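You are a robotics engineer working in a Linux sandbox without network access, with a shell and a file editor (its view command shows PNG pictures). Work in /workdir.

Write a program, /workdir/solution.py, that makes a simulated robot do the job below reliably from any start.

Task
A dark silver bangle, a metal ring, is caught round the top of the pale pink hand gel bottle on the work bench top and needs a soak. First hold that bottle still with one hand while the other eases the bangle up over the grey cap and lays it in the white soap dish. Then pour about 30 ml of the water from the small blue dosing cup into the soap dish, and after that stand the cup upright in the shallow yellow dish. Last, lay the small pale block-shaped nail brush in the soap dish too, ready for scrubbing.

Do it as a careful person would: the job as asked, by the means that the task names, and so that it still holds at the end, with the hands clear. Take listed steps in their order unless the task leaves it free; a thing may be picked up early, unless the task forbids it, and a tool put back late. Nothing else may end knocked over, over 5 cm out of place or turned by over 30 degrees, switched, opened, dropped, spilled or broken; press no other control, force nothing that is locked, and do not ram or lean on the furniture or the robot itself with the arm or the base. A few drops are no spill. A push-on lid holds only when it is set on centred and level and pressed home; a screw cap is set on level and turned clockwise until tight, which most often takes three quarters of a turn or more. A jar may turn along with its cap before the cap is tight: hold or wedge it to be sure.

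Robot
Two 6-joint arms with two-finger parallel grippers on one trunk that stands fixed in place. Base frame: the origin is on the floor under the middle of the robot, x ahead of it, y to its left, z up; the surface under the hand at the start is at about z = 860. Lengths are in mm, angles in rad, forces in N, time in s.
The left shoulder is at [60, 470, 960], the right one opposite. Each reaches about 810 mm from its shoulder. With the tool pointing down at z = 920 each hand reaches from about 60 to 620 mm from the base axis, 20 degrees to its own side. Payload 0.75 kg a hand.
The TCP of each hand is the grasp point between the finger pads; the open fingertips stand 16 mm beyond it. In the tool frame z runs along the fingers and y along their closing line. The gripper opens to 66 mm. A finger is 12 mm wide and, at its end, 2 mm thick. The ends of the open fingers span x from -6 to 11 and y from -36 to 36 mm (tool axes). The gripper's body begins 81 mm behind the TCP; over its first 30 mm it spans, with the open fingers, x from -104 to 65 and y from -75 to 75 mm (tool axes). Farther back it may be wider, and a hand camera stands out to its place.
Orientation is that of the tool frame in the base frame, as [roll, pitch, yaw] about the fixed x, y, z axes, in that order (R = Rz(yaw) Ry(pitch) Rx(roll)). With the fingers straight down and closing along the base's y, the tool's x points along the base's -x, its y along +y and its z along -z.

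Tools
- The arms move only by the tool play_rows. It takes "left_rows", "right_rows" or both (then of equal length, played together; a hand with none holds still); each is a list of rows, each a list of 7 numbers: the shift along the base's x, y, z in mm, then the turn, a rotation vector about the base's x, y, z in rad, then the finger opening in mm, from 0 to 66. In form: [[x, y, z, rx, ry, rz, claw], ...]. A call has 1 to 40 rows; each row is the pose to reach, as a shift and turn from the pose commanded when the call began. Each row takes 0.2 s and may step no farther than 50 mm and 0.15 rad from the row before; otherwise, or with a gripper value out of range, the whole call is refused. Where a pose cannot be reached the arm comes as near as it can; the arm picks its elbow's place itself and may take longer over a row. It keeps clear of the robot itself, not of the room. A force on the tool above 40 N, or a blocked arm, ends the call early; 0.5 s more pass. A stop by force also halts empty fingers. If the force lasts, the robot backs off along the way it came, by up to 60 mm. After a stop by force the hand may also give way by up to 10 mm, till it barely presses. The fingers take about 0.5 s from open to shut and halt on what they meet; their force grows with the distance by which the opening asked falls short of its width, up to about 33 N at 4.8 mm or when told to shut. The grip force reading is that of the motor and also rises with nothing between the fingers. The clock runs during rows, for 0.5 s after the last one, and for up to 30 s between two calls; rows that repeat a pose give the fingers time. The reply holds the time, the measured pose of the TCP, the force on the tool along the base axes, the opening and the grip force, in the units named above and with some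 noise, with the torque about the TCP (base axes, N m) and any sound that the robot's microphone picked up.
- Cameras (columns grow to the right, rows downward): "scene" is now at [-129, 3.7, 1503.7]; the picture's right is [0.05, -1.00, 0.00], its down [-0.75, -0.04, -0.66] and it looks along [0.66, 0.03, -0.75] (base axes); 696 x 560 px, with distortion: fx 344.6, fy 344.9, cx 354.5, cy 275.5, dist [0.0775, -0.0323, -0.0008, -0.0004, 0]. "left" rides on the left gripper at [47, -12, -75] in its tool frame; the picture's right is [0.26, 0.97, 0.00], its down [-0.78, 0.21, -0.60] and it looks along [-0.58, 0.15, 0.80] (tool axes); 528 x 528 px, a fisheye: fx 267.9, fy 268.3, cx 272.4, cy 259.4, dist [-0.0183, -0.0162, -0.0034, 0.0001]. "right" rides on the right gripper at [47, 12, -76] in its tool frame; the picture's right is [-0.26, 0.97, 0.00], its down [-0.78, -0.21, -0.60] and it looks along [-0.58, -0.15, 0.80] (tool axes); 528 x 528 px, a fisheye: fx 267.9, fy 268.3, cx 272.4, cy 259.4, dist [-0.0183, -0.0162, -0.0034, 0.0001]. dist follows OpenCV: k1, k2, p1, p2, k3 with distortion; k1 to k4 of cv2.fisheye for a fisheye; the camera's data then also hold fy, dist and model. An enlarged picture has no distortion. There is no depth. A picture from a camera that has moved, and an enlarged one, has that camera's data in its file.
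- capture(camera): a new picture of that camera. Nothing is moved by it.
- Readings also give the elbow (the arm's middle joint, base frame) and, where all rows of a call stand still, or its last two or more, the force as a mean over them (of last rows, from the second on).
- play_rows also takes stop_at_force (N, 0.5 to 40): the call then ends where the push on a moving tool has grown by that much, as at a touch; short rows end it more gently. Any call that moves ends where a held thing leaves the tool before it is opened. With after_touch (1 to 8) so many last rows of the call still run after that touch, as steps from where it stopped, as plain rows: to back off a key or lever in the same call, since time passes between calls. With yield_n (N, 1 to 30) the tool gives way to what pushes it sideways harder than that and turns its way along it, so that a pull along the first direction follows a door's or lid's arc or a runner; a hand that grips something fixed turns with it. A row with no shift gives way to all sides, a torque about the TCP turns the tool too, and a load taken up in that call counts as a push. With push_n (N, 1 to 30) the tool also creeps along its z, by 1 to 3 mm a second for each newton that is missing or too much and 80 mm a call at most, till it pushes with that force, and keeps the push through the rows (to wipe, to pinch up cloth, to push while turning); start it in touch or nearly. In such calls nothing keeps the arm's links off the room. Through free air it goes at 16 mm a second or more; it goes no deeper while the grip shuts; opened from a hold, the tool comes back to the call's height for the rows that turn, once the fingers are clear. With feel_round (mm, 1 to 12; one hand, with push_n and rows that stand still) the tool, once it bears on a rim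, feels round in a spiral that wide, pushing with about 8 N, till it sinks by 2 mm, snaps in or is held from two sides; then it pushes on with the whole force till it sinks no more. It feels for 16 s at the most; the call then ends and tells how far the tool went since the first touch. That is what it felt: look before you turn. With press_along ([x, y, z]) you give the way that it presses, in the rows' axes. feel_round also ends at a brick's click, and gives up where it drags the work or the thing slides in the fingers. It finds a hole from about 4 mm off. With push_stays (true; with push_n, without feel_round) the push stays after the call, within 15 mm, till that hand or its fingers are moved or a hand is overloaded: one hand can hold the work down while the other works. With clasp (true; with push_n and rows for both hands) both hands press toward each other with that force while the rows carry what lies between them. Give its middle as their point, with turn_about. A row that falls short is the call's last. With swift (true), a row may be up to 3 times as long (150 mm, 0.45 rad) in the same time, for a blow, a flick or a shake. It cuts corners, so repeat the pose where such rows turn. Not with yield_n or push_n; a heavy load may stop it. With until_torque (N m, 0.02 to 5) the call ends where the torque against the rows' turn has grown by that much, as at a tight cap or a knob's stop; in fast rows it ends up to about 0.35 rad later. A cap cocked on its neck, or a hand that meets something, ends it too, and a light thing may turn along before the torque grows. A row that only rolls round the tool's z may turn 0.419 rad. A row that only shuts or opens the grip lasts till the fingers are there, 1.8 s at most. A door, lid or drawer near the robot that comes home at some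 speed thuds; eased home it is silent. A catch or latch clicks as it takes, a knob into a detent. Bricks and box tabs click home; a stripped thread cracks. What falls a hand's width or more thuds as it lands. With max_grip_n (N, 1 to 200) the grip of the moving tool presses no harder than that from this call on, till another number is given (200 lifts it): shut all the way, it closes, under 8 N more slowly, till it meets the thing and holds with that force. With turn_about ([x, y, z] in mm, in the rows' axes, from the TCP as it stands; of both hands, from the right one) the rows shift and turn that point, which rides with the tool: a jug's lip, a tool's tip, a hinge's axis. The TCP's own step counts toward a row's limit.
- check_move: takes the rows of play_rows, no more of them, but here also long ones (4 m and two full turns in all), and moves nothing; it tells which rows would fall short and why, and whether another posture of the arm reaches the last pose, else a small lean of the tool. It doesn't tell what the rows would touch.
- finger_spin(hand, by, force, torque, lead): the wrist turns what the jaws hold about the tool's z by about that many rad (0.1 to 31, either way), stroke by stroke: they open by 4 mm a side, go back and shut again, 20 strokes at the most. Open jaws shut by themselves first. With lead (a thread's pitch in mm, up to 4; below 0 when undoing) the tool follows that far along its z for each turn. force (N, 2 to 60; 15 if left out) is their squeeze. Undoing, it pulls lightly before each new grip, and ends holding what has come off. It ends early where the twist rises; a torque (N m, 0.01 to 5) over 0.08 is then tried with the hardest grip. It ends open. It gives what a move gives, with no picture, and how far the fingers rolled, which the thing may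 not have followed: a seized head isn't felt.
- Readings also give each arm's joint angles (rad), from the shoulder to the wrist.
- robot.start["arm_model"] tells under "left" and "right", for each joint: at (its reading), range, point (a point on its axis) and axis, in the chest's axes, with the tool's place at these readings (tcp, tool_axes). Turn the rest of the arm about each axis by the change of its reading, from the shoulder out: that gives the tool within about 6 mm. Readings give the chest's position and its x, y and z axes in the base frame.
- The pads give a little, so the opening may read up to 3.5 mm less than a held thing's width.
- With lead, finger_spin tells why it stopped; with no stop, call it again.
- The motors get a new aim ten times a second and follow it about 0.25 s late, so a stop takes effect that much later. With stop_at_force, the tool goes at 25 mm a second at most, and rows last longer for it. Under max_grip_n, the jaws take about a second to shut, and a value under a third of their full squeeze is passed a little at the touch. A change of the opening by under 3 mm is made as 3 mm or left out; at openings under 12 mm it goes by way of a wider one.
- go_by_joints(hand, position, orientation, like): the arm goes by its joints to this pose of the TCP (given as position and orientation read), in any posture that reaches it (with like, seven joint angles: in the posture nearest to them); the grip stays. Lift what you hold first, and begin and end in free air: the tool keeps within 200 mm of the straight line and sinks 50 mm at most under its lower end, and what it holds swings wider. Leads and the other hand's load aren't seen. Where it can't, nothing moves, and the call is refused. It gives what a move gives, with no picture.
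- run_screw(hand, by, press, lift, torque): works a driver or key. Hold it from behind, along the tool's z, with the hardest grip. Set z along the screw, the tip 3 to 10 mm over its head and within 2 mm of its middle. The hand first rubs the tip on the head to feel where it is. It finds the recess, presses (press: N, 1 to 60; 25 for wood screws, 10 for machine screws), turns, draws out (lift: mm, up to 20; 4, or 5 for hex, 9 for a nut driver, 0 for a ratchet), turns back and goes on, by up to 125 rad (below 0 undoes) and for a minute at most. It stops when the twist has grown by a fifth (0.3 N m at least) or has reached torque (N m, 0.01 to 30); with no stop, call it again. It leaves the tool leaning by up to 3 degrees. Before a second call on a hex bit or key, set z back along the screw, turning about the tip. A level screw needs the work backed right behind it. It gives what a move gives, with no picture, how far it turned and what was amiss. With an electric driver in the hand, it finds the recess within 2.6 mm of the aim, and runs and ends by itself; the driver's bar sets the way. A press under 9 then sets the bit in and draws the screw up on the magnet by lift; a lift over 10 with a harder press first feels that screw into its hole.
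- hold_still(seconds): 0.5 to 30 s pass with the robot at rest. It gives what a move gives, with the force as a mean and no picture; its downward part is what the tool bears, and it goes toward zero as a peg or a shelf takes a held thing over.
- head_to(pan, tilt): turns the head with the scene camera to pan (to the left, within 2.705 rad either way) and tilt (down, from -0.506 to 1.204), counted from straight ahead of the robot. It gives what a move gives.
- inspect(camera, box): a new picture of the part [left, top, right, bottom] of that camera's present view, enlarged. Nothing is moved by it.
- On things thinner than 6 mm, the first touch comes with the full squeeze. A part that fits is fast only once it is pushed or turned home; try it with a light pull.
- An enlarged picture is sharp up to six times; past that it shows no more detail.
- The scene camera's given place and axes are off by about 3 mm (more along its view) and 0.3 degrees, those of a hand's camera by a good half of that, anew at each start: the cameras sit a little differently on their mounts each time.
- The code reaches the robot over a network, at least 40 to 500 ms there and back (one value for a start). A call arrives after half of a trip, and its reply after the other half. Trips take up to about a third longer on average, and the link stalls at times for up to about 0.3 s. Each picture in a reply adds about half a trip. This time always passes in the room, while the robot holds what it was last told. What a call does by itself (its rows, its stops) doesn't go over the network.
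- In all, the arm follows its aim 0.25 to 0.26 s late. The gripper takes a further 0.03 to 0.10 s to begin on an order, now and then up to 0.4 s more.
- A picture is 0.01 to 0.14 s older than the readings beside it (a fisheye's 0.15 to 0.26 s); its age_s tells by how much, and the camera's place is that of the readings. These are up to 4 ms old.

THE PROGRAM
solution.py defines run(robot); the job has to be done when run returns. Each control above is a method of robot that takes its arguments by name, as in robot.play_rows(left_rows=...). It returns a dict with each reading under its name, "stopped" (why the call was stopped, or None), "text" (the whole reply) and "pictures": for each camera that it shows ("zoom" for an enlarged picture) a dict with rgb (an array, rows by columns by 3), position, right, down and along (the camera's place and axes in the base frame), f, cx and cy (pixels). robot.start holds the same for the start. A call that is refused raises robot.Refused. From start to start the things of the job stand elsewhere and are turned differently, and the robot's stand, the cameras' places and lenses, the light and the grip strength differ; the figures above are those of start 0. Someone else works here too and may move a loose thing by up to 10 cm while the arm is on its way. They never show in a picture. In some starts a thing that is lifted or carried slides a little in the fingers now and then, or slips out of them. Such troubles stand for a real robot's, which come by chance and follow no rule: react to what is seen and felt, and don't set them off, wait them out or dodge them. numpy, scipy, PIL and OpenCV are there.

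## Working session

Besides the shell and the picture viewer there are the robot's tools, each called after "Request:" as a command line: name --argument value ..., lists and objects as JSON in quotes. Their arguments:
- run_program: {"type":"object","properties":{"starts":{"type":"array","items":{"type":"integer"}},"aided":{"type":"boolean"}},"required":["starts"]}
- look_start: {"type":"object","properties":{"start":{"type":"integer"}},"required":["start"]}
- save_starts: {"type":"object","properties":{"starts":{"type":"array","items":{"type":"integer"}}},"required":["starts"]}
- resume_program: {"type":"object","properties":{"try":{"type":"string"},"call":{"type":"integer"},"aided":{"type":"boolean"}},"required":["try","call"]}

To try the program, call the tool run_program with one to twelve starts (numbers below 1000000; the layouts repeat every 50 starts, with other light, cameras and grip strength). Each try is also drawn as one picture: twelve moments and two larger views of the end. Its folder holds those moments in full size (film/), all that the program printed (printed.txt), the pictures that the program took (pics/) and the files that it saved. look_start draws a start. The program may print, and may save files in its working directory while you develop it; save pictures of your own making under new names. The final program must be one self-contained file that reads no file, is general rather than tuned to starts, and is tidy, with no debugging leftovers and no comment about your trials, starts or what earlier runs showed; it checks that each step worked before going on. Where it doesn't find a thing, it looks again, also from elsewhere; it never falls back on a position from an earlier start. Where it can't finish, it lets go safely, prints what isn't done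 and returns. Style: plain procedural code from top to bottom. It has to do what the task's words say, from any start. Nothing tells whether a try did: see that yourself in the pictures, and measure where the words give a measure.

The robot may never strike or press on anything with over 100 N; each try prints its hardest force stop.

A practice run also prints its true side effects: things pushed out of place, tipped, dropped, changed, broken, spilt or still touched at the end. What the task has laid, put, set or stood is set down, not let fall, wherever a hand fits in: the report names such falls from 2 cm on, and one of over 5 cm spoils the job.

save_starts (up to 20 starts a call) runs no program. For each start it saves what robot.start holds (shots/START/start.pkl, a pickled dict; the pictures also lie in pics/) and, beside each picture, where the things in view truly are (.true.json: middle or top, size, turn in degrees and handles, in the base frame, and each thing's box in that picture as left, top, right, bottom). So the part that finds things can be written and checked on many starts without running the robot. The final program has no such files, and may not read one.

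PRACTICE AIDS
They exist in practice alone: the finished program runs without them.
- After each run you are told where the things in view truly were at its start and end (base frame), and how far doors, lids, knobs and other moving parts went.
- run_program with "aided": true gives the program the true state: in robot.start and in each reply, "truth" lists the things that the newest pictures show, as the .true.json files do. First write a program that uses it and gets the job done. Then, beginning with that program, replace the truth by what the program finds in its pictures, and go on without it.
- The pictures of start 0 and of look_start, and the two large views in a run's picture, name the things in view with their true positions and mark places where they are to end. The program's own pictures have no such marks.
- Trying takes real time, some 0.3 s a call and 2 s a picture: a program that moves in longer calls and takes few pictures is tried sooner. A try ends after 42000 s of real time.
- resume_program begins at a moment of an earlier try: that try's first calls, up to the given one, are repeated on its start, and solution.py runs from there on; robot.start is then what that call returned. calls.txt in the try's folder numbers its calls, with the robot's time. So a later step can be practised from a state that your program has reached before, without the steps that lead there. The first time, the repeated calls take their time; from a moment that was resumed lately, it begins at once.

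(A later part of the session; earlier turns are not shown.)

View /workdir/view/m0.png

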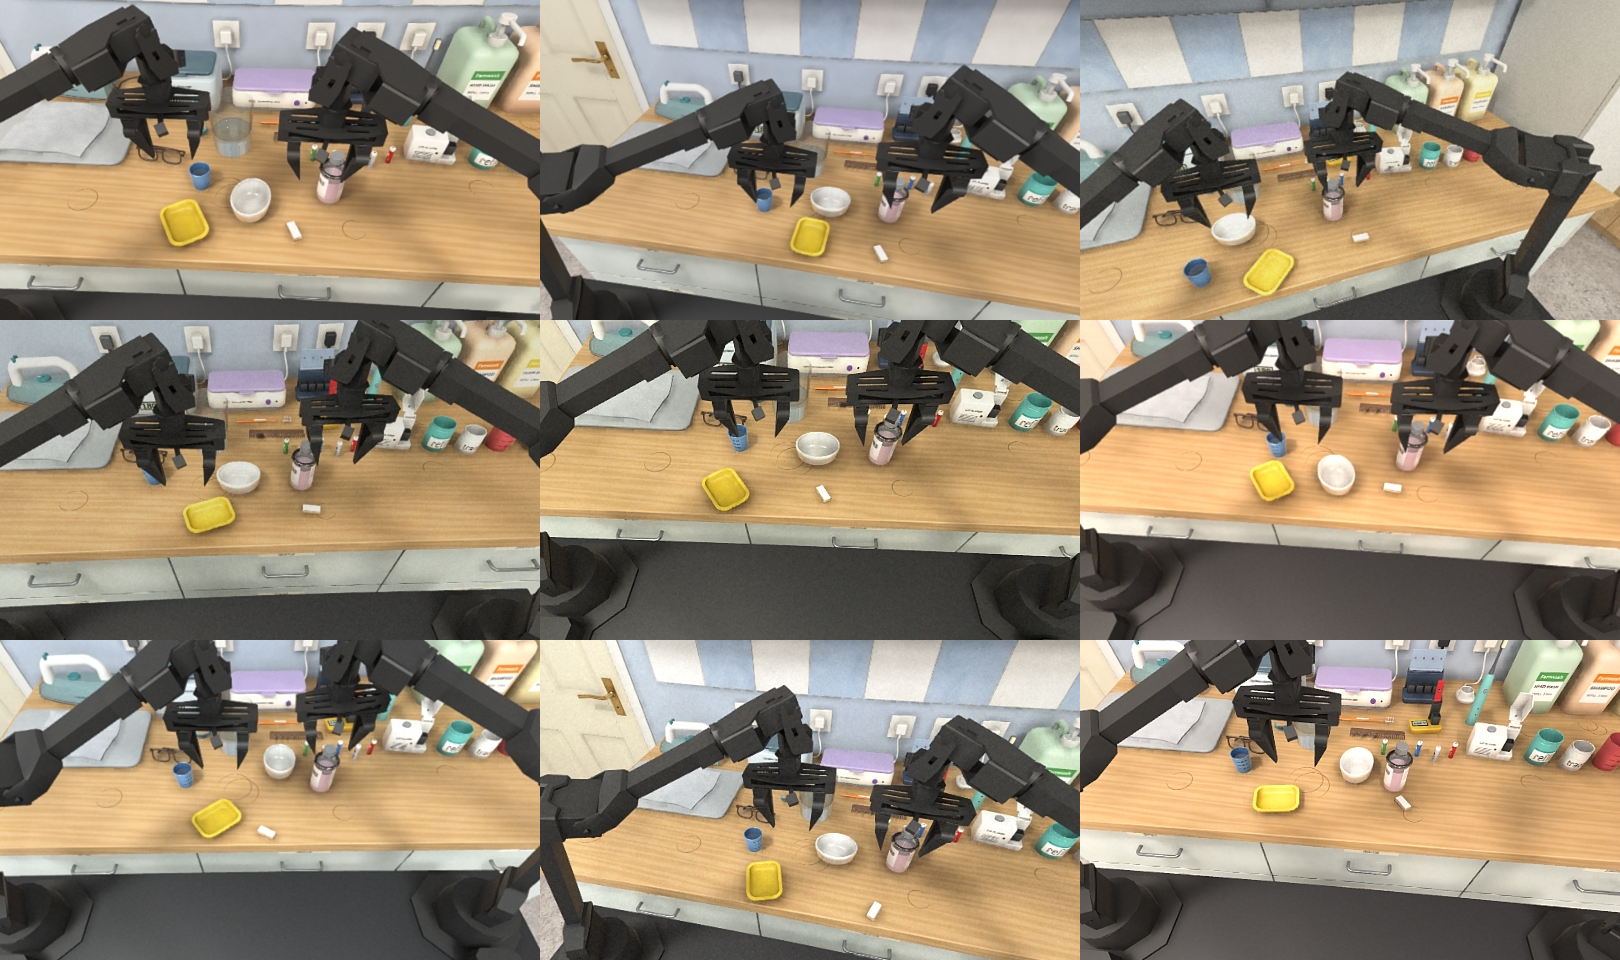

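```bash
cd /workdir; cat > dev/base.py <<'E'
import numpy as np, cv2, pickle, json
from scipy.spatial.transform import Rotation as Rot

def rot_of(rpy): return Rot.from_euler('xyz', rpy).as_matrix()
def unit(v): v=np.asarray(v,float); return v/np.linalg.norm(v)
def project(pic, P):
    P=np.atleast_2d(np.asarray(P,float))-np.asarray(pic['position'])
    X,Y,Z=P@np.asarray(pic['right']),P@np.asarray(pic['down']),P@np.asarray(pic['along'])
    fy=pic.get('fy',pic['f']); d=pic.get('dist')
    if pic.get('model')=='fisheye':
        r=np.hypot(X,Y)+1e-9; t=np.arctan2(r,Z); td=t*(1+d[0]*t**2+d[1]*t**4+d[2]*t**6+d[3]*t**8)
        x,y=X/r*td,Y/r*td
    else:
        x,y=X/Z,Y/Z
        if d is not None:
            r2=x*x+y*y; k=1+d[0]*r2+d[1]*r2**2+d[4]*r2**3
            x,y=x*k+2*d[2]*x*y+d[3]*(r2+2*x*x), y*k+d[2]*(r2+2*y*y)+2*d[3]*x*y
    return np.stack([pic['f']*x+pic['cx'],fy*y+pic['cy']],-1)
def tool_rot(az, tilt, roll=0.0):
    """fingers lean by tilt from straight down toward azimuth az; camera underneath/behind for roll 0"""
    R0=np.diag([-1.,1.,-1.])
    return (Rot.from_euler('z',az)*Rot.from_euler('y',-tilt)).as_matrix()@R0@Rot.from_euler('z',roll).as_matrix()
class Arms:
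    def __init__(s,robot):
        s.r=robot; s.last=robot.start
        s.cmd={h:[np.array(s.last[h+'_position']),rot_of(s.last[h+'_orientation']),66.0] for h in('left','right')}
    def go(s,left=None,right=None,step=40,turn=0.13,**kw):
        T={h:t for h,t in(('left',left),('right',right)) if t is not None}
        n=1
        D={}
        for h,(p,R,w) in T.items():
            p0,R0,w0=s.cmd[h]
            p=p0 if p is None else np.array(p,float); R=R0 if R is None else R; w=w0 if w is None else w
            rv=Rot.from_matrix(R@R0.T).as_rotvec(); D[h]=(p-p0,rv,w,p,R)
            n=max(n,int(np.ceil(np.linalg.norm(p-p0)/step)),int(np.ceil(np.linalg.norm(rv)/turn)))
        done=0
        while done<n:
            m=min(38,n-done)
            a={h+'_rows':[[*(d[0]*k/n),*(d[1]*k/n),d[2]] for k in list(range(1,m+1))+[m]] for h,d in D.items()}
            a={k:[[float(x) for x in r] for r in v] for k,v in a.items()}
            s.last=s.r.play_rows(**a,**kw); done+=m
            if s.last['stopped']: print('STOP',s.last['stopped']); break
        for h,d in D.items(): s.cmd[h]=[d[3],d[4],d[2]]
        return s.last
def zoom(robot,scene,P,half=58):
    u,v=project(scene,P)[0]
    return robot.inspect(camera='scene',box=[int(u-half),int(v-half*560/696),int(u+half),int(v+half*560/696)])
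E
cat dev/base.py > solution.py; cat >> solution.py <<'E'
def run(robot):
    A=Arms(robot)
    T={t['name']:t for t in robot.start['truth'] if 'centre' in t}
    r=A.go(left=([300,480,1150],tool_rot(0,0),66),right=([300,-480,1150],tool_rot(0,0),66))
    print(r['text']); print(r.keys(), r['pictures'].keys())
    r=robot.head_to(pan=0.05,tilt=0.85)
    print(r['text'], r['pictures'].keys())
    sc=robot.capture(camera='scene')['pictures']['scene']
    for n in ['hand gel bottle','soap dish','dosing cup','coin dish','nail brush']:
        z=zoom(robot,sc,T[n]['centre'],40)
        print(z['text'],{k:(v if k!='rgb' else v.shape) for k,v in z['pictures']['zoom'].items()})
    z=zoom(robot,sc,[300,480,1200],80)
    c=np.array(T['dosing cup']['centre']); b=np.array(T['hand gel bottle']['centre'])
    r=A.go(left=(c+[0,0,100],tool_rot(0,0),66),right=(b+[0,0,130],tool_rot(0,0),66))
    print(r['text'])
    robot.capture(camera='left');robot.capture(camera='right')
    z=zoom(robot,sc,c+[0,0,150],70)
    z=zoom(robot,sc,b+[0,0,170],70)
    z=robot.inspect(camera='left',box=[170,120,380,330])
    print(z['text'],{k:(v if k!='rgb' else v.shape) for k,v in z['pictures']['zoom'].items()})
    z=robot.inspect(camera='right',box=[170,120,380,330])
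    print(z['truth'])
E
```

```text
(no output)
```

Request:
run_program --starts '[0]' --aided true

```text
start 0: the program crashed; ended at 7 s after 9 calls; force stops 0; side effects: none; picture: runs/004_start0/film.png
truly, at the start (base frame, mm): hand gel bottle middle [440.0, -150.0, 926.0], turned 90.0 degrees; silver bangle middle [440.0, -150.0, 955.0], turned 90.0 degrees; soap dish top [391.0, 39.0, 865.0], turned -10.0 degrees; dosing cup middle [464.0, 169.0, 888.0], turned -3.0 degrees; soap dish middle [391.0, 39.0, 883.0], turned -10.0 degrees; coin dish top [331.0, 188.0, 863.0], turned -151.0 degrees; nail brush middle [325.0, -62.0, 866.0], turned -158.0 degrees; hand gel bottle cap middle [440.0, -150.0, 988.0], turned 90.0 degrees; coin dish middle [331.0, 188.0, 870.0], turned -151.0 degrees; measuring jug middle [600.0, 100.0, 932.0], turned -170.0 degrees; folded glasses middle [560.0, 290.0, 881.0], turned -98.0 degrees; rechargeable battery middle [570.0, -120.0, 885.0], turned 90.0 degrees; rechargeable battery middle [570.0, -220.0, 885.0], turned 90.0 degrees; rechargeable battery middle [550.0, -270.0, 885.0], turned 90.0 degrees; gum shield middle [663.0, 206.0, 867.0], turned 110.0 degrees; rechargeable battery middle [570.0, -320.0, 885.0], turned 90.0 degrees
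truly, at the end (base frame, mm): hand gel bottle middle [440.0, -150.0, 926.0], turned 90.0 degrees; silver bangle middle [440.0, -150.0, 955.0], turned 90.0 degrees; soap dish top [391.0, 39.0, 865.0], turned -10.0 degrees; dosing cup middle [464.0, 169.0, 888.0], turned -3.0 degrees; soap dish middle [391.0, 39.0, 883.0], turned -10.0 degrees; coin dish top [331.0, 188.0, 863.0], turned -151.0 degrees; nail brush middle [325.0, -62.0, 866.0], turned -158.0 degrees; alarm test button middle [603.0, -412.0, 937.0], slid to -0.0 (shut 0.0, open 3.0); refill pot middle [580.0, -560.0, 900.0], turned 90.0 degrees; hand gel bottle cap middle [440.0, -150.0, 988.0], turned 90.0 degrees; carbon monoxide alarm middle [602.0, -430.0, 899.0], turned -100.0 degrees; alarm battery cover middle [657.0, -488.0, 965.0], turned to 165.0 degrees (shut 0.0, open 165.0); travel pot middle [560.0, -645.0, 892.0], turned 90.0 degrees; coin dish middle [331.0, 188.0, 870.0], turned -151.0 degrees; rechargeable battery middle [570.0, -320.0, 885.0], turned 90.0 degrees; folded glasses middle [560.0, 290.0, 881.0], turned -98.0 degrees
truly, parts that move: alarm test button slides from 0 (shut) to 3 (open) mm: -0 at the start, -0 to -0 on the way, -0 at the end; alarm battery cover turns from 0 (shut) to 165 (open) degrees: 165 at the start, 165 to 165 on the way, 165 at the end
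 -468.1, 1263.1]
chest position: [0.0, -0.1, 960.1]
chest axes: [[1.0, 0.0, 0.0], [0.0, 1.0, 0.0], [0.0, 0.0, 1.0]]
head pan, tilt: [0.049, 0.852] dict_keys([])
8.79 times; it has an f, cx and cy of its own {'position': array([-129. ,    3.8, 1503.7]), 'right': array([ 0.0481, -0.9988,  0.    ]), 'down': array([-0.7514, -0.0362, -0.6589]), 'along': array([ 0.6581,  0.0317, -0.7523]), 'f': 3030.1, 'cx': -328.8, 'cy': 442.8, 'age_s': 0.018, 'rgb': (562, 696, 3)}
8.71 times; it has an f, cx and cy of its own {'position': array([-129. ,    3.8, 1503.7]), 'right': array([ 0.0481, -0.9988,  0.    ]), 'down': array([-0.7514, -0.0362, -0.6589]), 'along': array([ 0.6581,  0.0317, -0.7523]), 'f': 3000.4, 'cx': 386.8, 'cy': 224.6, 'age_s': 0.038, 'rgb': (562, 696, 3)}
8.67 times; it has an f, cx and cy of its own {'position': array([-129. ,    3.8, 1503.7]), 'right': array([ 0.0481, -0.9988,  0.    ]), 'down': array([-0.7514, -0.0362, -0.6589]), 'along': array([ 0.6581,  0.0317, -0.7523]), 'f': 2987.6, 'cx': 826.2, 'cy': 445.0, 'age_s': 0.03, 'rgb': (562, 696, 3)}
8.79 times; it has an f, cx and cy of its own {'position': array([-129. ,    3.8, 1503.7]), 'right': array([ 0.0481, -0.9988,  0.    ]), 'down': array([-0.7514, -0.0362, -0.6589]), 'along': array([ 0.6581,  0.0317, -0.7523]), 'f': 3030.1, 'cx': 972.2, 'cy': 31.4, 'age_s': 0.026, 'rgb': (562, 696, 3)}
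8.73 times; it has an f, cx and cy of its own {'position': array([-129. ,    3.8, 1503.7]), 'right': array([ 0.0481, -0.9988,  0.    ]), 'down': array([-0.7514, -0.0362, -0.6589]), 'along': array([ 0.6581,  0.0317, -0.7523]), 'f': 3009.2, 'cx': 12.9, 'cy': -28.1, 'age_s': 0.045, 'rgb': (562, 696, 3)}
Traceback (most recent call last):
  File "solution.py", line 59, in run
    z=zoom(robot,sc,[300,480,1200],80)
  File "solution.py", line 47, in zoom
    return robot.inspect(camera='scene',box=[int(u-half),int(v-half*560/696),int(u+half),int(v+half*560/696)])
           ~~~~~~~~~~~~~^^^^^^^^^^^^^^^^^^^^^^^^^^^^^^^^^^^^^^^^^^^^^^^^^^^^^^^^^^^^^^^^^^^^^^^^^^^^^^^^^^^^^^
Refused: -36 is not a number from 0 to 696
```

```bash
cd /workdir; ls runs/004_start0 runs/004_start0/pics; cat runs/004_start0/calls.txt; head -30 runs/004_start0/printed.txt
cat > dev/mont.py <<'E'
import sys,cv2,numpy as np
out=sys.argv[1]; cols=int(sys.argv[2]); W=int(sys.argv[3]); fs=sys.argv[4:]
ims=[]
for f in fs:
    im=cv2.imread(f); h=int(im.shape[0]*W/im.shape[1]); im=cv2.resize(im,(W,h),interpolation=cv2.INTER_AREA if W<im.shape[1] else cv2.INTER_CUBIC)
    cv2.putText(im,'/'.join(f.split('/')[-3:]).replace('pics/','').replace('runs/','')[-34:-4],(3,12),0,0.4,(255,0,255),1); ims.append(im)
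H=max(i.shape[0] for i in ims)
ims=[np.pad(i,((0,H-i.shape[0]),(0,0),(0,0))) for i in ims]
while len(ims)%cols: ims.append(np.zeros_like(ims[0]))
cv2.imwrite(out,np.vstack([np.hstack(ims[r:r+cols]) for r in range(0,len(ims),cols)]))
E
python3 dev/mont.py view/a.png 3 600 $(ls runs/004_start0/pics/*.png | tail -6)
```

```text
runs/004_start0:
calls.txt
film
film.png
pics
printed.txt
solution.py

runs/004_start0/pics:
000_left.json
000_left.png
000_right.json
000_right.png
000_scene.json
000_scene.png
003_scene.json
003_scene.png
004_zoom.json
004_zoom.png
005_zoom.json
005_zoom.png
006_zoom.json
006_zoom.png
007_zoom.json
007_zoom.png
008_zoom.json
008_zoom.png
1 2.9 s play_rows
2 4.2 s head_to
3 4.5 s capture
4 4.9 s inspect
5 5.3 s inspect
6 5.8 s inspect
7 6.2 s inspect
8 6.6 s inspect
time: 2.9
left_position: [303.4, 480.5, 1148.0]
left_orientation: [-3.131, -0.017, 3.14]
left_contact_force: [6.6, -1.3, -1.1]
left_wrist_torque: [0.15, -0.4, 0.08]
left_width: 66.0
left_grip_force: 0.1
left_joint angles: [-0.051, -0.33, 0.0, 1.614, 0.01, 1.874, -0.051]
left_elbow: [18.8, 467.9, 1263.1]
right_position: [301.8, -480.4, 1149.2]
right_orientation: [3.126, -0.021, 3.14]
right_contact_force: [-0.1, 1.6, -9.8]
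right_wrist_torque: [-0.12, -0.33, -0.07]
right_width: 66.0
right_grip_force: 0.1
right_joint angles: [-0.054, -0.332, 0.0, 1.611, 0.016, 1.883, -0.049]
right_elbow: [18.8, -468.1, 1263.1]
left joints allow a turn about the tool's z of: [2.967, -2.967]
right joints allow a turn about the tool's z of: [2.967, -2.967]
chest position: [0.0, -0.1, 960.1]
chest axes: [[1.0, 0.0, 0.0], [0.0, 1.0, 0.0], [0.0, 0.0, 1.0]]
head pan, tilt: [0.049, 0.852]
dict_keys(['stopped', 'text', 'time', 'left_position', 'left_orientation', 'left_contact_force', 'left_wrist_torque', 'left_width', 'left_grip_force', 'left_joint angles', 'left_elbow', 'right_position', 'right_orientation', 'right_contact_force', 'right_wrist_torque', 'right_width', 'right_grip_force', 'right_joint angles', 'right_elbow', "left joints allow a turn about the tool's z of", "right joints allow a turn about the tool's z of", 'chest position', 'chest axes', 'head pan, tilt', 'truth', 'pictures']) dict_keys([])
time: 4.2
left_position: [303.2, 480.6, 1148.1]
left_orientation: [-3.131, -0.017, -3.142]
left_contact_force: [7.0, -0.3, -0.2]
left_wrist_torque: [0.13, -0.4, 0.08]
left_width: 66.0
left_grip_force: 0.0
```

View /workdir/view/a.png

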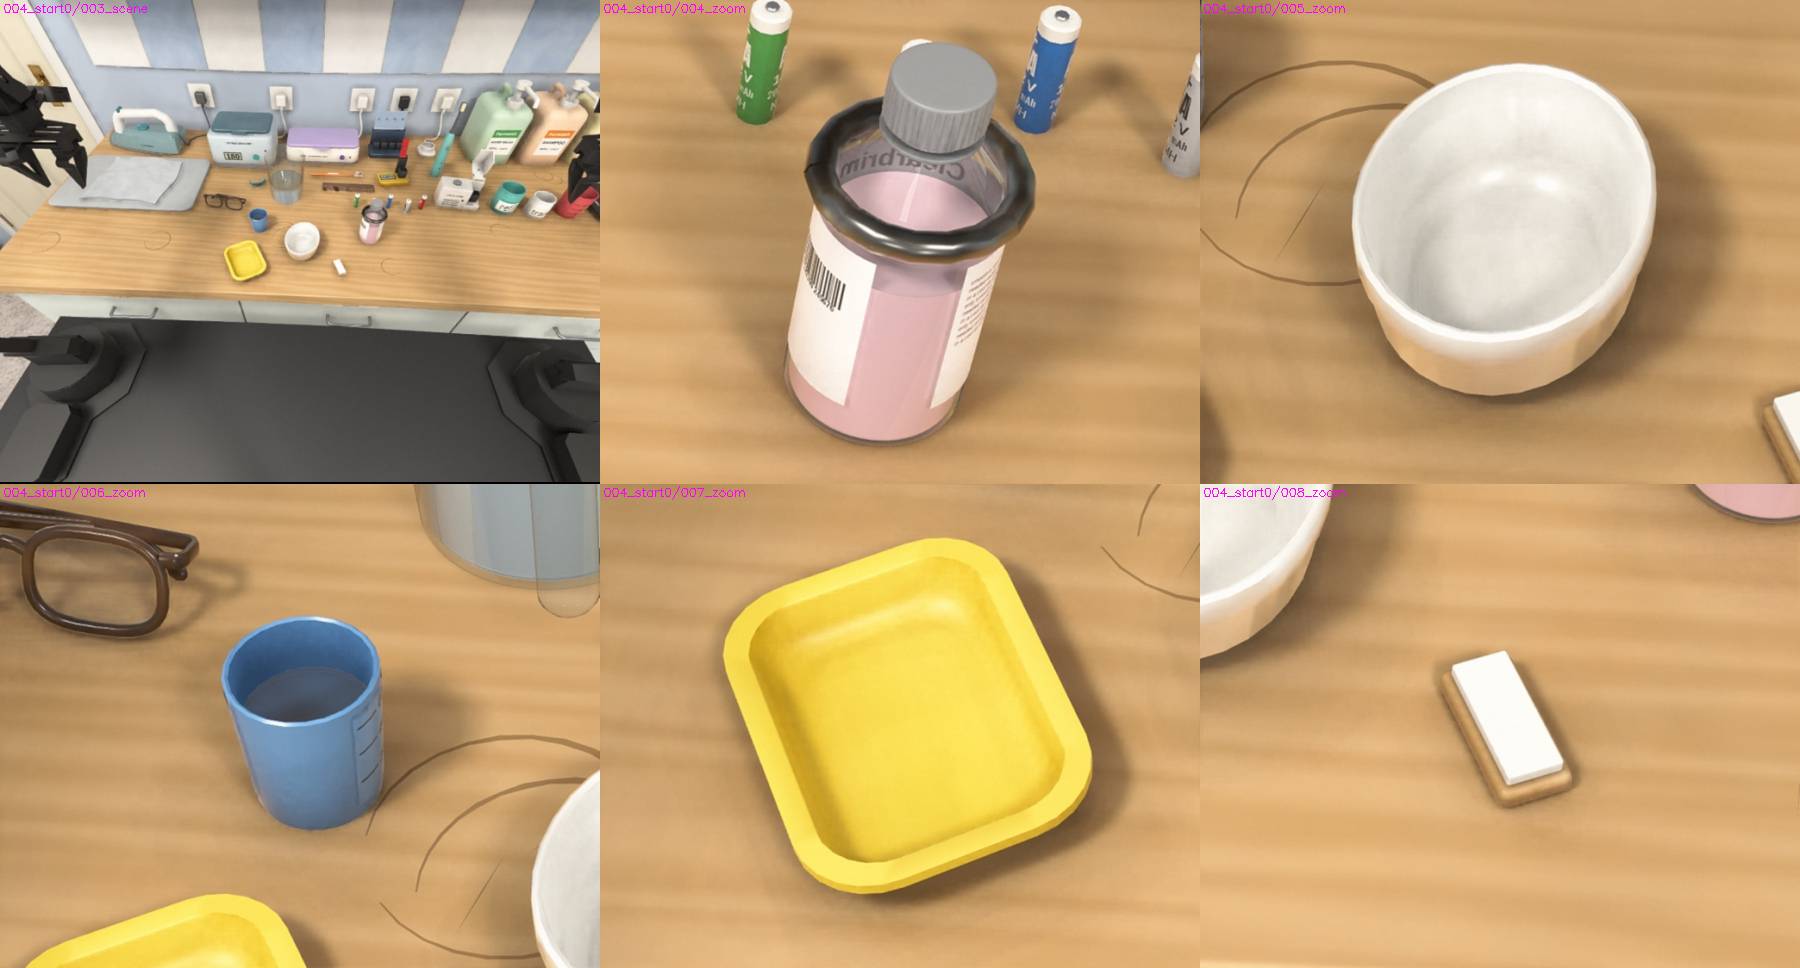

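```bash
cd /workdir; cat dev/base.py > solution.py; cat >> solution.py <<'E'
def run(robot):
    A=Arms(robot)
    T={t['name']:t for t in robot.start['truth'] if 'centre' in t}
    sc=robot.start['pictures']['scene']
    c=np.array(T['dosing cup']['centre']); b=np.array(T['hand gel bottle']['centre'])
    r=A.go(left=(c+[0,0,100],tool_rot(0,0),66),right=(b+[0,0,130],tool_rot(0,0),66))
    print(r['text'])
    robot.capture(camera='left');robot.capture(camera='right')
    z=zoom(robot,sc,c+[0,0,170],70)
    z=robot.inspect(camera='left',box=[170,120,380,330])
    z=robot.inspect(camera='right',box=[170,120,380,330])
    r=A.go(left=([330,130,1050],tool_rot(np.pi/2,0),66),right=([330,-130,1050],tool_rot(np.pi/2,0),0))
    print(r['text'])
    z=zoom(robot,sc,[330,130,1130],85)
    z=zoom(robot,sc,[330,-130,1130],85)
    robot.capture(camera='right')
    r=A.go(left=([330,130,1050],tool_rot(0,0),30),right=([330,-130,1050],tool_rot(0,0),0))
    z=zoom(robot,sc,[330,130,1090],50)
    z=zoom(robot,sc,[330,-130,1090],50)
    robot.capture(camera='left')
    robot.capture(camera='scene')
E
```

```text
(no output)
```

Request:
run_program --starts '[0]' --aided true

```text
start 0: the program ran to its end; ended at 14 s after 15 calls; force stops 0; side effects: none; picture: runs/005_start0/film.png
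truly, at the start (base frame, mm): hand gel bottle middle [440.0, -150.0, 926.0], turned 90.0 degrees; silver bangle middle [440.0, -150.0, 955.0], turned 90.0 degrees; soap dish top [391.0, 39.0, 865.0], turned -10.0 degrees; dosing cup middle [464.0, 169.0, 888.0], turned -3.0 degrees; soap dish middle [391.0, 39.0, 883.0], turned -10.0 degrees; coin dish top [331.0, 188.0, 863.0], turned -151.0 degrees; nail brush middle [325.0, -62.0, 866.0], turned -158.0 degrees; hand gel bottle cap middle [440.0, -150.0, 988.0], turned 90.0 degrees; coin dish middle [331.0, 188.0, 870.0], turned -151.0 degrees; measuring jug middle [600.0, 100.0, 932.0], turned -170.0 degrees; folded glasses middle [560.0, 290.0, 881.0], turned -98.0 degrees; rechargeable battery middle [570.0, -120.0, 885.0], turned 90.0 degrees; rechargeable battery middle [570.0, -220.0, 885.0], turned 90.0 degrees; rechargeable battery middle [550.0, -270.0, 885.0], turned 90.0 degrees; gum shield middle [663.0, 206.0, 867.0], turned 110.0 degrees; rechargeable battery middle [570.0, -320.0, 885.0], turned 90.0 degrees
truly, at the end (base frame, mm): hand gel bottle middle [440.0, -150.0, 926.0], turned 90.0 degrees; silver bangle middle [440.0, -150.0, 955.0], turned 90.0 degrees; soap dish top [391.0, 39.0, 865.0], turned -10.0 degrees; dosing cup middle [464.0, 169.0, 888.0], turned -3.0 degrees; soap dish middle [391.0, 39.0, 883.0], turned -10.0 degrees; coin dish top [331.0, 188.0, 863.0], turned -151.0 degrees; nail brush middle [325.0, -62.0, 866.0], turned -158.0 degrees; hand gel bottle cap middle [440.0, -150.0, 988.0], turned 90.0 degrees; coin dish middle [331.0, 188.0, 870.0], turned -151.0 degrees; rechargeable battery middle [570.0, -120.0, 885.0], turned 90.0 degrees; measuring jug middle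 [600.0, 100.0, 932.0], turned -170.0 degrees; rechargeable battery middle [550.0, -270.0, 885.0], turned 90.0 degrees; folded glasses middle [560.0, 290.0, 881.0], turned -98.0 degrees; rechargeable battery middle [570.0, -320.0, 885.0], turned 90.0 degrees; comb middle [660.0, -100.0, 862.0], turned -92.0 degrees; gum shield middle [663.0, 206.0, 867.0], turned 110.0 degrees
time: 1.9
left_position: [459.7, 172.7, 989.1]
left_orientation: [-3.142, -0.005, 3.14]
left_contact_force: [-17.6, 11.6, -4.8]
left_wrist_torque: [0.32, 0.29, 0.04]
left_width: 66.0
left_grip_force: 0.1
left_joint angles: [0.639, 0.513, 0.0, 1.068, 0.003, 1.566, 0.637]
left_elbow: [219.8, 350.9, 1192.1]
right_position: [438.2, -150.4, 1056.9]
right_orientation: [3.14, -0.002, 3.141]
right_contact_force: [-22.6, -17.2, -12.3]
right_wrist_torque: [-0.1, -0.05, -0.06]
right_width: 66.0
right_grip_force: 0.1
right_joint angles: [0.7, 0.531, 0.0, 0.813, 0.003, 1.799, 0.7]
right_elbow: [214.8, -339.1, 1189.1]
left joints allow a turn about the tool's z of: [3.665, -2.269]
right joints allow a turn about the tool's z of: [2.269, -3.665]
chest position: [0.0, -0.1, 960.1]
chest axes: [[1.0, 0.0, 0.0], [0.0, 1.0, 0.0], [0.0, 0.0, 1.0]]
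head pan, tilt: [0.049, 0.852]
time: 7.6
left_position: [334.5, 128.6, 1038.7]
left_orientation: [3.131, 0.042, -1.576]
left_contact_force: [11.5, -13.5, 1.9]
left_wrist_torque: [-0.42, -0.16, -0.06]
left_width: 66.0
left_grip_force: 0.1
left_joint angles: [0.901, 0.302, 0.0, 1.237, -0.017, 1.641, 2.466]
left_elbow: [151.1, 356.1, 1228.9]
right_position: [332.4, -130.3, 1040.8]
right_orientation: [3.096, -0.025, -1.583]
right_contact_force: [15.8, 17.3, 6.9]
right_wrist_torque: [-0.26, 0.12, -0.05]
right_width: 0.0
right_grip_force: 24.7
right_joint angles: [0.885, 0.298, 0.0, 1.236, 0.019, 1.655, -0.674]
right_elbow: [151.9, -358.0, 1229.1]
left joints allow a turn about the tool's z of: [5.411, -0.524]
right joints allow a turn about the tool's z of: [3.665, -2.269]
chest position: [0.0, -0.1, 960.1]
chest axes: [[1.0, 0.0, 0.0], [0.0, 1.0, 0.0], [0.0, 0.0, 1.0]]
head pan, tilt: [0.049, 0.852]
```

```bash
cd /workdir; P=runs/005_start0/pics; ls $P/*.png | tr '\n' ' '; python3 dev/mont.py view/a.png 3 560 $(ls $P/*.png | tail -n +4 | head -6);  python3 dev/mont.py view/b.png 3 560 $(ls $P/*.png | tail -n +10)
```

```text
runs/005_start0/pics/000_left.png runs/005_start0/pics/000_right.png runs/005_start0/pics/000_scene.png runs/005_start0/pics/002_left.png runs/005_start0/pics/003_right.png runs/005_start0/pics/004_zoom.png runs/005_start0/pics/005_zoom.png runs/005_start0/pics/006_zoom.png runs/005_start0/pics/009_zoom.png runs/005_start0/pics/010_zoom.png runs/005_start0/pics/011_right.png runs/005_start0/pics/013_zoom.png runs/005_start0/pics/015_zoom.png runs/005_start0/pics/016_left.png runs/005_start0/pics/017_scene.png 
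```

View /workdir/view/a.png

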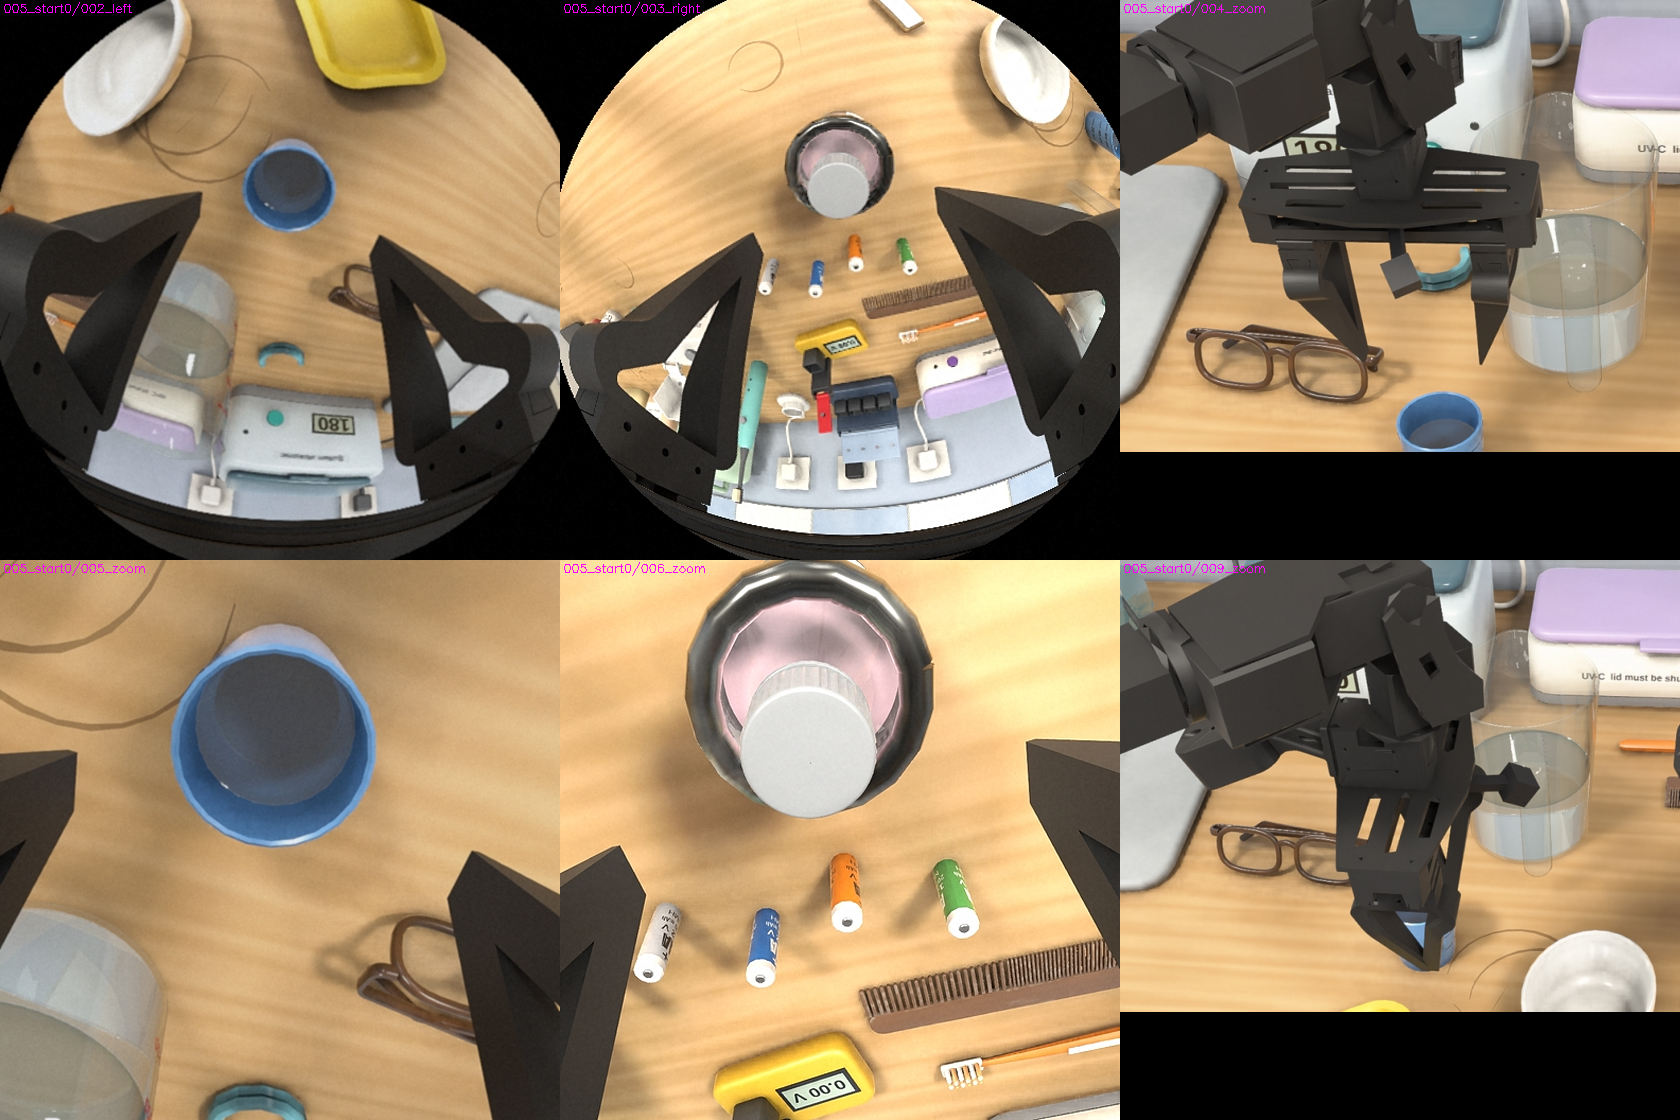

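View /workdir/view/b.png

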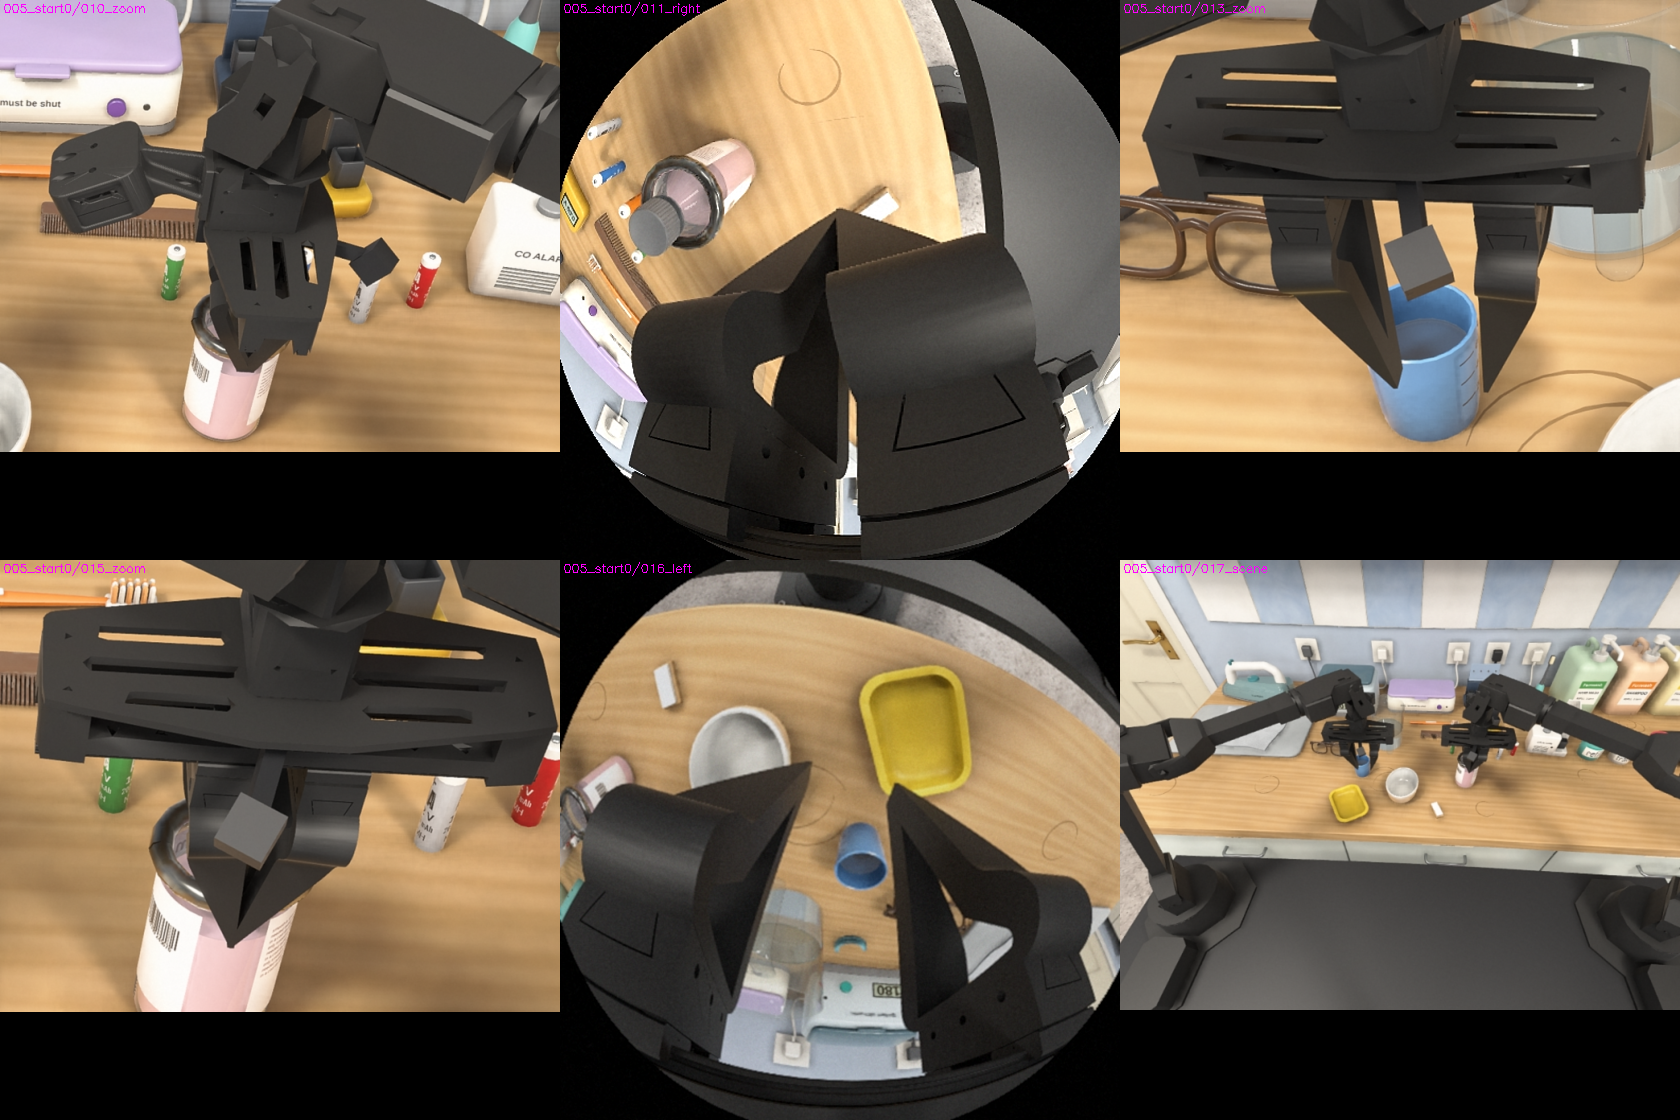

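```bash
cd /workdir; cat > dev/kin.py <<'E'
import numpy as np, pickle
from scipy.spatial.transform import Rotation as Rot
from base import *
S=pickle.load(open('/workdir/shots/0/start.pkl','rb'))
M=S['arm_model']; CH=np.array([0,0,960.])
J=[0,1,3,4,5,6]
def fk(h,q,full=False):
    m=M[h]; R=np.eye(3); t=np.zeros(3); pts=[];axs=[]
    for j in J:
        a=R@unit(m['axis'][j]); p=R@np.array(m['point'][j])+t
        pts.append(p+CH); axs.append(a)
        Rj=Rot.from_rotvec(a*(q[j]-m['at'][j])).as_matrix()
        R,t=Rj@R,Rj@(t-p)+p
    P=R@np.array(m['tcp'])+t+CH; RR=R@np.array(m['tool_axes']).T
    return (P,RR,np.array(pts),np.array(axs)) if full else (P,RR)
def ik(h,P,R,q0=None):
    m=M[h]; q=np.array(m['at'] if q0 is None else q0,float); lo,hi=np.array(m['range']).T
    for it in range(150):
        p,r,pts,axs=fk(h,q,True)
        e=np.r_[P-p,200*Rot.from_matrix(R@r.T).as_rotvec()]
        if np.linalg.norm(e)<0.05: break
        Jm=np.vstack([np.cross(axs,p-pts).T,200*axs.T])
        dq=Jm.T@np.linalg.solve(Jm@Jm.T+25*np.eye(6),e); dq*=min(1,0.3/np.abs(dq).max())
        q[J]+=dq; q=np.clip(q,lo,hi)
    return q,np.linalg.norm(e)
if __name__=='__main__':
    for h in M:
        p=np.array(M[h]['point']); print([round(np.linalg.norm(p[i]-p[j]),1) for i,j in((1,3),(3,5),(5,6))],np.linalg.norm(p[5]-M[h]['tcp']))
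    print(fk('left',[0.901, 0.302, 0.0, 1.237, -0.017, 1.641, 2.466]))
    for B in [(490,-200),(490,-150),(440,-200),(440,-150),(390,-100)]:
        d=np.array(B)-[60,470]; az=np.arctan2(d[1],d[0]); u=np.array([np.cos(az),np.sin(az),0])
        for lean in (30,45,55,60,70,80):
            R=tool_rot(az,np.radians(lean),np.pi/2)
            P=np.r_[B,955]-32*u-9*R[:,2]
            o=[ik('left',P+[0,0,dz],R) for dz in(0,55)]
            print(B,lean,[(np.round(q[J],2).tolist(),round(e,1)) for q,e in o])
E
cd dev; python3 kin.py
```

```text
[np.float64(305.8), np.float64(299.9), np.float64(104.7)] 199.710014771418
[np.float64(305.9), np.float64(300.1), np.float64(104.8)] 199.82004403963083
(array([ 334.68447434,  128.63299185, 1038.72000319]), array([[-0.00422062, -0.99996925, -0.01057791],
       [-0.99915419,  0.00382701,  0.04135917],
       [-0.04131565,  0.01084312, -0.99903957]]))
(490, -200) 30 [([1.0, 1.14, 0.15, -0.0, 1.29, -1.57], np.float64(73.7)), ([1.0, 1.12, 0.03, -0.0, 1.43, -1.57], np.float64(89.0))]
(490, -200) 45 [([1.0, 1.22, 0.03, -0.0, 1.08, -1.57], np.float64(26.6)), ([1.0, 1.15, 0.03, -0.0, 1.16, -1.57], np.float64(41.0))]
(490, -200) 55 [([1.0, 1.11, 0.35, -0.0, 0.73, -1.57], np.float64(0.0)), ([1.0, 1.01, 0.38, -0.0, 0.79, -1.57], np.float64(11.7))]
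(490, -200) 60 [([1.0, 0.99, 0.63, -0.0, 0.47, -1.57], np.float64(0.0)), ([1.0, 1.03, 0.37, -0.0, 0.69, -1.57], np.float64(0.0))]
(490, -200) 70 [([1.0, 0.93, 0.87, -0.01, 0.13, -1.57], np.float64(0.0)), ([1.0, 0.88, 0.77, -0.0, 0.27, -1.57], np.float64(0.0))]
(490, -200) 80 [([1.0, 0.93, 0.98, -3.05, 0.17, 1.56], np.float64(15.8)), ([1.0, 0.86, 0.93, -3.05, 0.04, 1.52], np.float64(8.0))]
(490, -150) 30 [([0.96, 1.18, 0.03, -0.0, 1.39, -1.57], np.float64(36.1)), ([0.96, 0.95, 0.33, -0.0, 1.32, -1.57], np.float64(52.6))]
(490, -150) 45 [([0.96, 0.92, 0.62, -0.0, 0.81, -1.57], np.float64(0.0)), ([0.96, 1.08, 0.13, -0.0, 1.15, -1.57], np.float64(2.2))]
(490, -150) 55 [([0.96, 0.8, 0.95, -0.0, 0.44, -1.57], np.float64(0.0)), ([0.96, 0.77, 0.81, -0.0, 0.6, -1.57], np.float64(0.0))]
(490, -150) 60 [([0.96, 0.77, 1.06, -0.0, 0.27, -1.57], np.float64(0.0)), ([0.96, 0.72, 0.95, -0.0, 0.42, -1.57], np.float64(0.0))]
(490, -150) 70 [([0.97, 0.75, 1.2, -3.05, 0.03, 1.51], np.float64(5.7)), ([0.96, 0.68, 1.14, -0.01, 0.1, -1.56], np.float64(0.0))]
(490, -150) 80 [([0.96, 0.78, 1.29, -3.05, 0.32, 1.57], np.float64(17.4)), ([0.97, 0.69, 1.25, -3.05, 0.19, 1.56], np.float64(16.1))]
(440, -200) 30 [([1.05, 0.98, 0.46, -0.0, 1.15, -1.57], np.float64(46.8)), ([1.05, 1.05, 0.16, -0.0, 1.37, -1.57], np.float64(65.4))]
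(440, -200) 45 [([1.05, 1.11, 0.26, -0.0, 0.99, -1.57], np.float64(1.8)), ([1.05, 0.98, 0.33, -0.0, 1.03, -1.57], np.float64(18.0))]
(440, -200) 55 [([1.05, 0.88, 0.8, -0.0, 0.51, -1.57], np.float64(0.0)), ([1.05, 0.87, 0.62, -0.0, 0.69, -1.57], np.float64(0.0))]
(440, -200) 60 [([1.05, 0.84, 0.92, -0.0, 0.33, -1.57], np.float64(0.0)), ([1.05, 0.81, 0.8, -0.0, 0.49, -1.57], np.float64(0.0))]
(440, -200) 70 [([1.05, 0.81, 1.09, -0.06, 0.02, -1.51], np.float64(0.0)), ([1.05, 0.75, 1.02, -0.0, 0.15, -1.57], np.float64(0.0))]
(440, -200) 80 [([1.06, 0.83, 1.18, -3.05, 0.27, 1.56], np.float64(16.9)), ([1.06, 0.75, 1.14, -3.05, 0.14, 1.56], np.float64(15.2))]
(440, -150) 30 [([1.02, 0.99, 0.4, -0.0, 1.23, -1.57], np.float64(10.7)), ([1.02, 1.04, 0.11, -0.0, 1.45, -1.57], np.float64(29.7))]
(440, -150) 45 [([1.02, 0.76, 0.93, -0.0, 0.67, -1.57], np.float64(0.0)), ([1.02, 0.75, 0.76, -0.0, 0.85, -1.57], np.float64(0.0))]
(440, -150) 55 [([1.02, 0.68, 1.16, -0.0, 0.34, -1.57], np.float64(0.0)), ([1.02, 0.64, 1.05, -0.0, 0.49, -1.57], np.float64(0.0))]
(440, -150) 60 [([1.02, 0.66, 1.25, -0.0, 0.18, -1.57], np.float64(0.0)), ([1.02, 0.61, 1.16, -0.0, 0.33, -1.57], np.float64(0.0))]
(440, -150) 70 [([1.02, 0.66, 1.38, -3.05, 0.12, 1.55], np.float64(14.4)), ([1.02, 0.58, 1.31, -0.05, 0.02, -1.52], np.float64(0.0))]
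(440, -150) 80 [([1.02, 0.69, 1.45, -3.05, 0.4, 1.57], np.float64(18.0)), ([1.02, 0.6, 1.41, -3.05, 0.27, 1.56], np.float64(16.9))]
(390, -100) 30 [([1.05, 0.63, 1.05, -0.0, 0.94, -1.57], np.float64(0.0)), ([1.05, 0.62, 0.88, -0.0, 1.12, -1.57], np.float64(0.0))]
(390, -100) 45 [([1.05, 0.49, 1.4, -0.0, 0.47, -1.57], np.float64(0.0)), ([1.05, 0.44, 1.29, -0.0, 0.63, -1.57], np.float64(0.0))]
(390, -100) 55 [([1.05, 0.45, 1.56, -0.01, 0.17, -1.57], np.float64(0.0)), ([1.05, 0.39, 1.47, -0.0, 0.32, -1.57], np.float64(0.0))]
(390, -100) 60 [([1.05, 0.45, 1.63, -0.06, 0.02, -1.51], np.float64(0.0)), ([1.05, 0.37, 1.55, -0.0, 0.17, -1.57], np.float64(0.0))]
(390, -100) 70 [([1.05, 0.46, 1.73, -3.05, 0.28, 1.56], np.float64(16.9)), ([1.05, 0.37, 1.68, -3.05, 0.13, 1.56], np.float64(14.5))]
(390, -100) 80 [([1.05, 0.51, 1.8, -3.05, 0.56, 1.57], np.float64(19.2)), ([1.05, 0.4, 1.76, -3.05, 0.42, 1.57], np.float64(18.1))]
```

```bash
cd /workdir; cat dev/base.py > solution.py; cat >> solution.py <<'E'
def hz(robot,hand,P,half):
    r=robot.capture(camera=hand); pic=r['pictures'][hand]
    u,v=project(pic,P)[0]
    u=np.clip(u,half,528-half); v=np.clip(v,half,528-half)
    z=robot.inspect(camera=hand,box=[int(u-half),int(v-half),int(u+half),int(v+half)])
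    return r,z
def run(robot):
    A=Arms(robot); log=[]
    T={t['name']:t for t in robot.start['truth'] if 'centre' in t}
    r=A.go(left=([300,480,1150],tool_rot(0,0),66),right=([300,-480,1150],tool_rot(0,0),66))
    robot.head_to(pan=0.05,tilt=0.85)
    r=robot.capture(camera='scene'); sc=r['pictures']['scene']
    T.update({t['name']:t for t in r['truth'] if 'centre' in t})
    log.append(('scene',r))
    for n in ['hand gel bottle','soap dish','dosing cup','coin dish','nail brush']:
        log.append((n,zoom(robot,sc,T[n]['centre'],45)))
    c=np.array(T['dosing cup']['centre']); b=np.array(T['hand gel bottle']['centre']); s=np.array(T['soap dish']['centre'])
    az=np.radians(50); u=np.array([np.cos(az),np.sin(az),0])
    d=c-[60,470,0]; al=np.arctan2(d[1],d[0]); ul=np.array([np.cos(al),np.sin(al),0])
    A.go(right=(b-80*u+[0,0,150],tool_rot(az,np.radians(55)),66),left=(c-70*ul+[0,0,180],tool_rot(al,np.radians(50)),66))
    A.go(right=(b-80*u+[0,0,30],None,66),left=(c-70*ul+[0,0,25],None,66))
    log.append(('bside',*hz(robot,'right',b+[0,0,10],130)))
    log.append(('cside',*hz(robot,'left',c,90)))
    log.append(('fing',zoom(robot,sc,b-80*u+[0,0,50],50)))
    log.append(('fing',zoom(robot,sc,c-70*ul+[0,0,50],50)))
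    A.go(right=(b-80*u+[0,0,150],None,66),left=(c-70*ul+[0,0,180],None,66))
    d=s-[60,470,0]; al=np.arctan2(d[1],d[0])
    A.go(left=(s+[0,0,110],tool_rot(al,np.radians(35)),66))
    log.append(('soap',*hz(robot,'left',s,130)))
    for w in (66,40,20):
        A.go(left=(None,None,w),right=(None,None,w)); robot.hold_still(seconds=0.5)
        for h in ('left','right'):
            log.append(('fingers',robot.capture(camera=h),robot.inspect(camera=h,box=[144,120,404,380])))
    pickle.dump((T,log),open('log.pkl','wb'))
E
```

```text
(no output)
```

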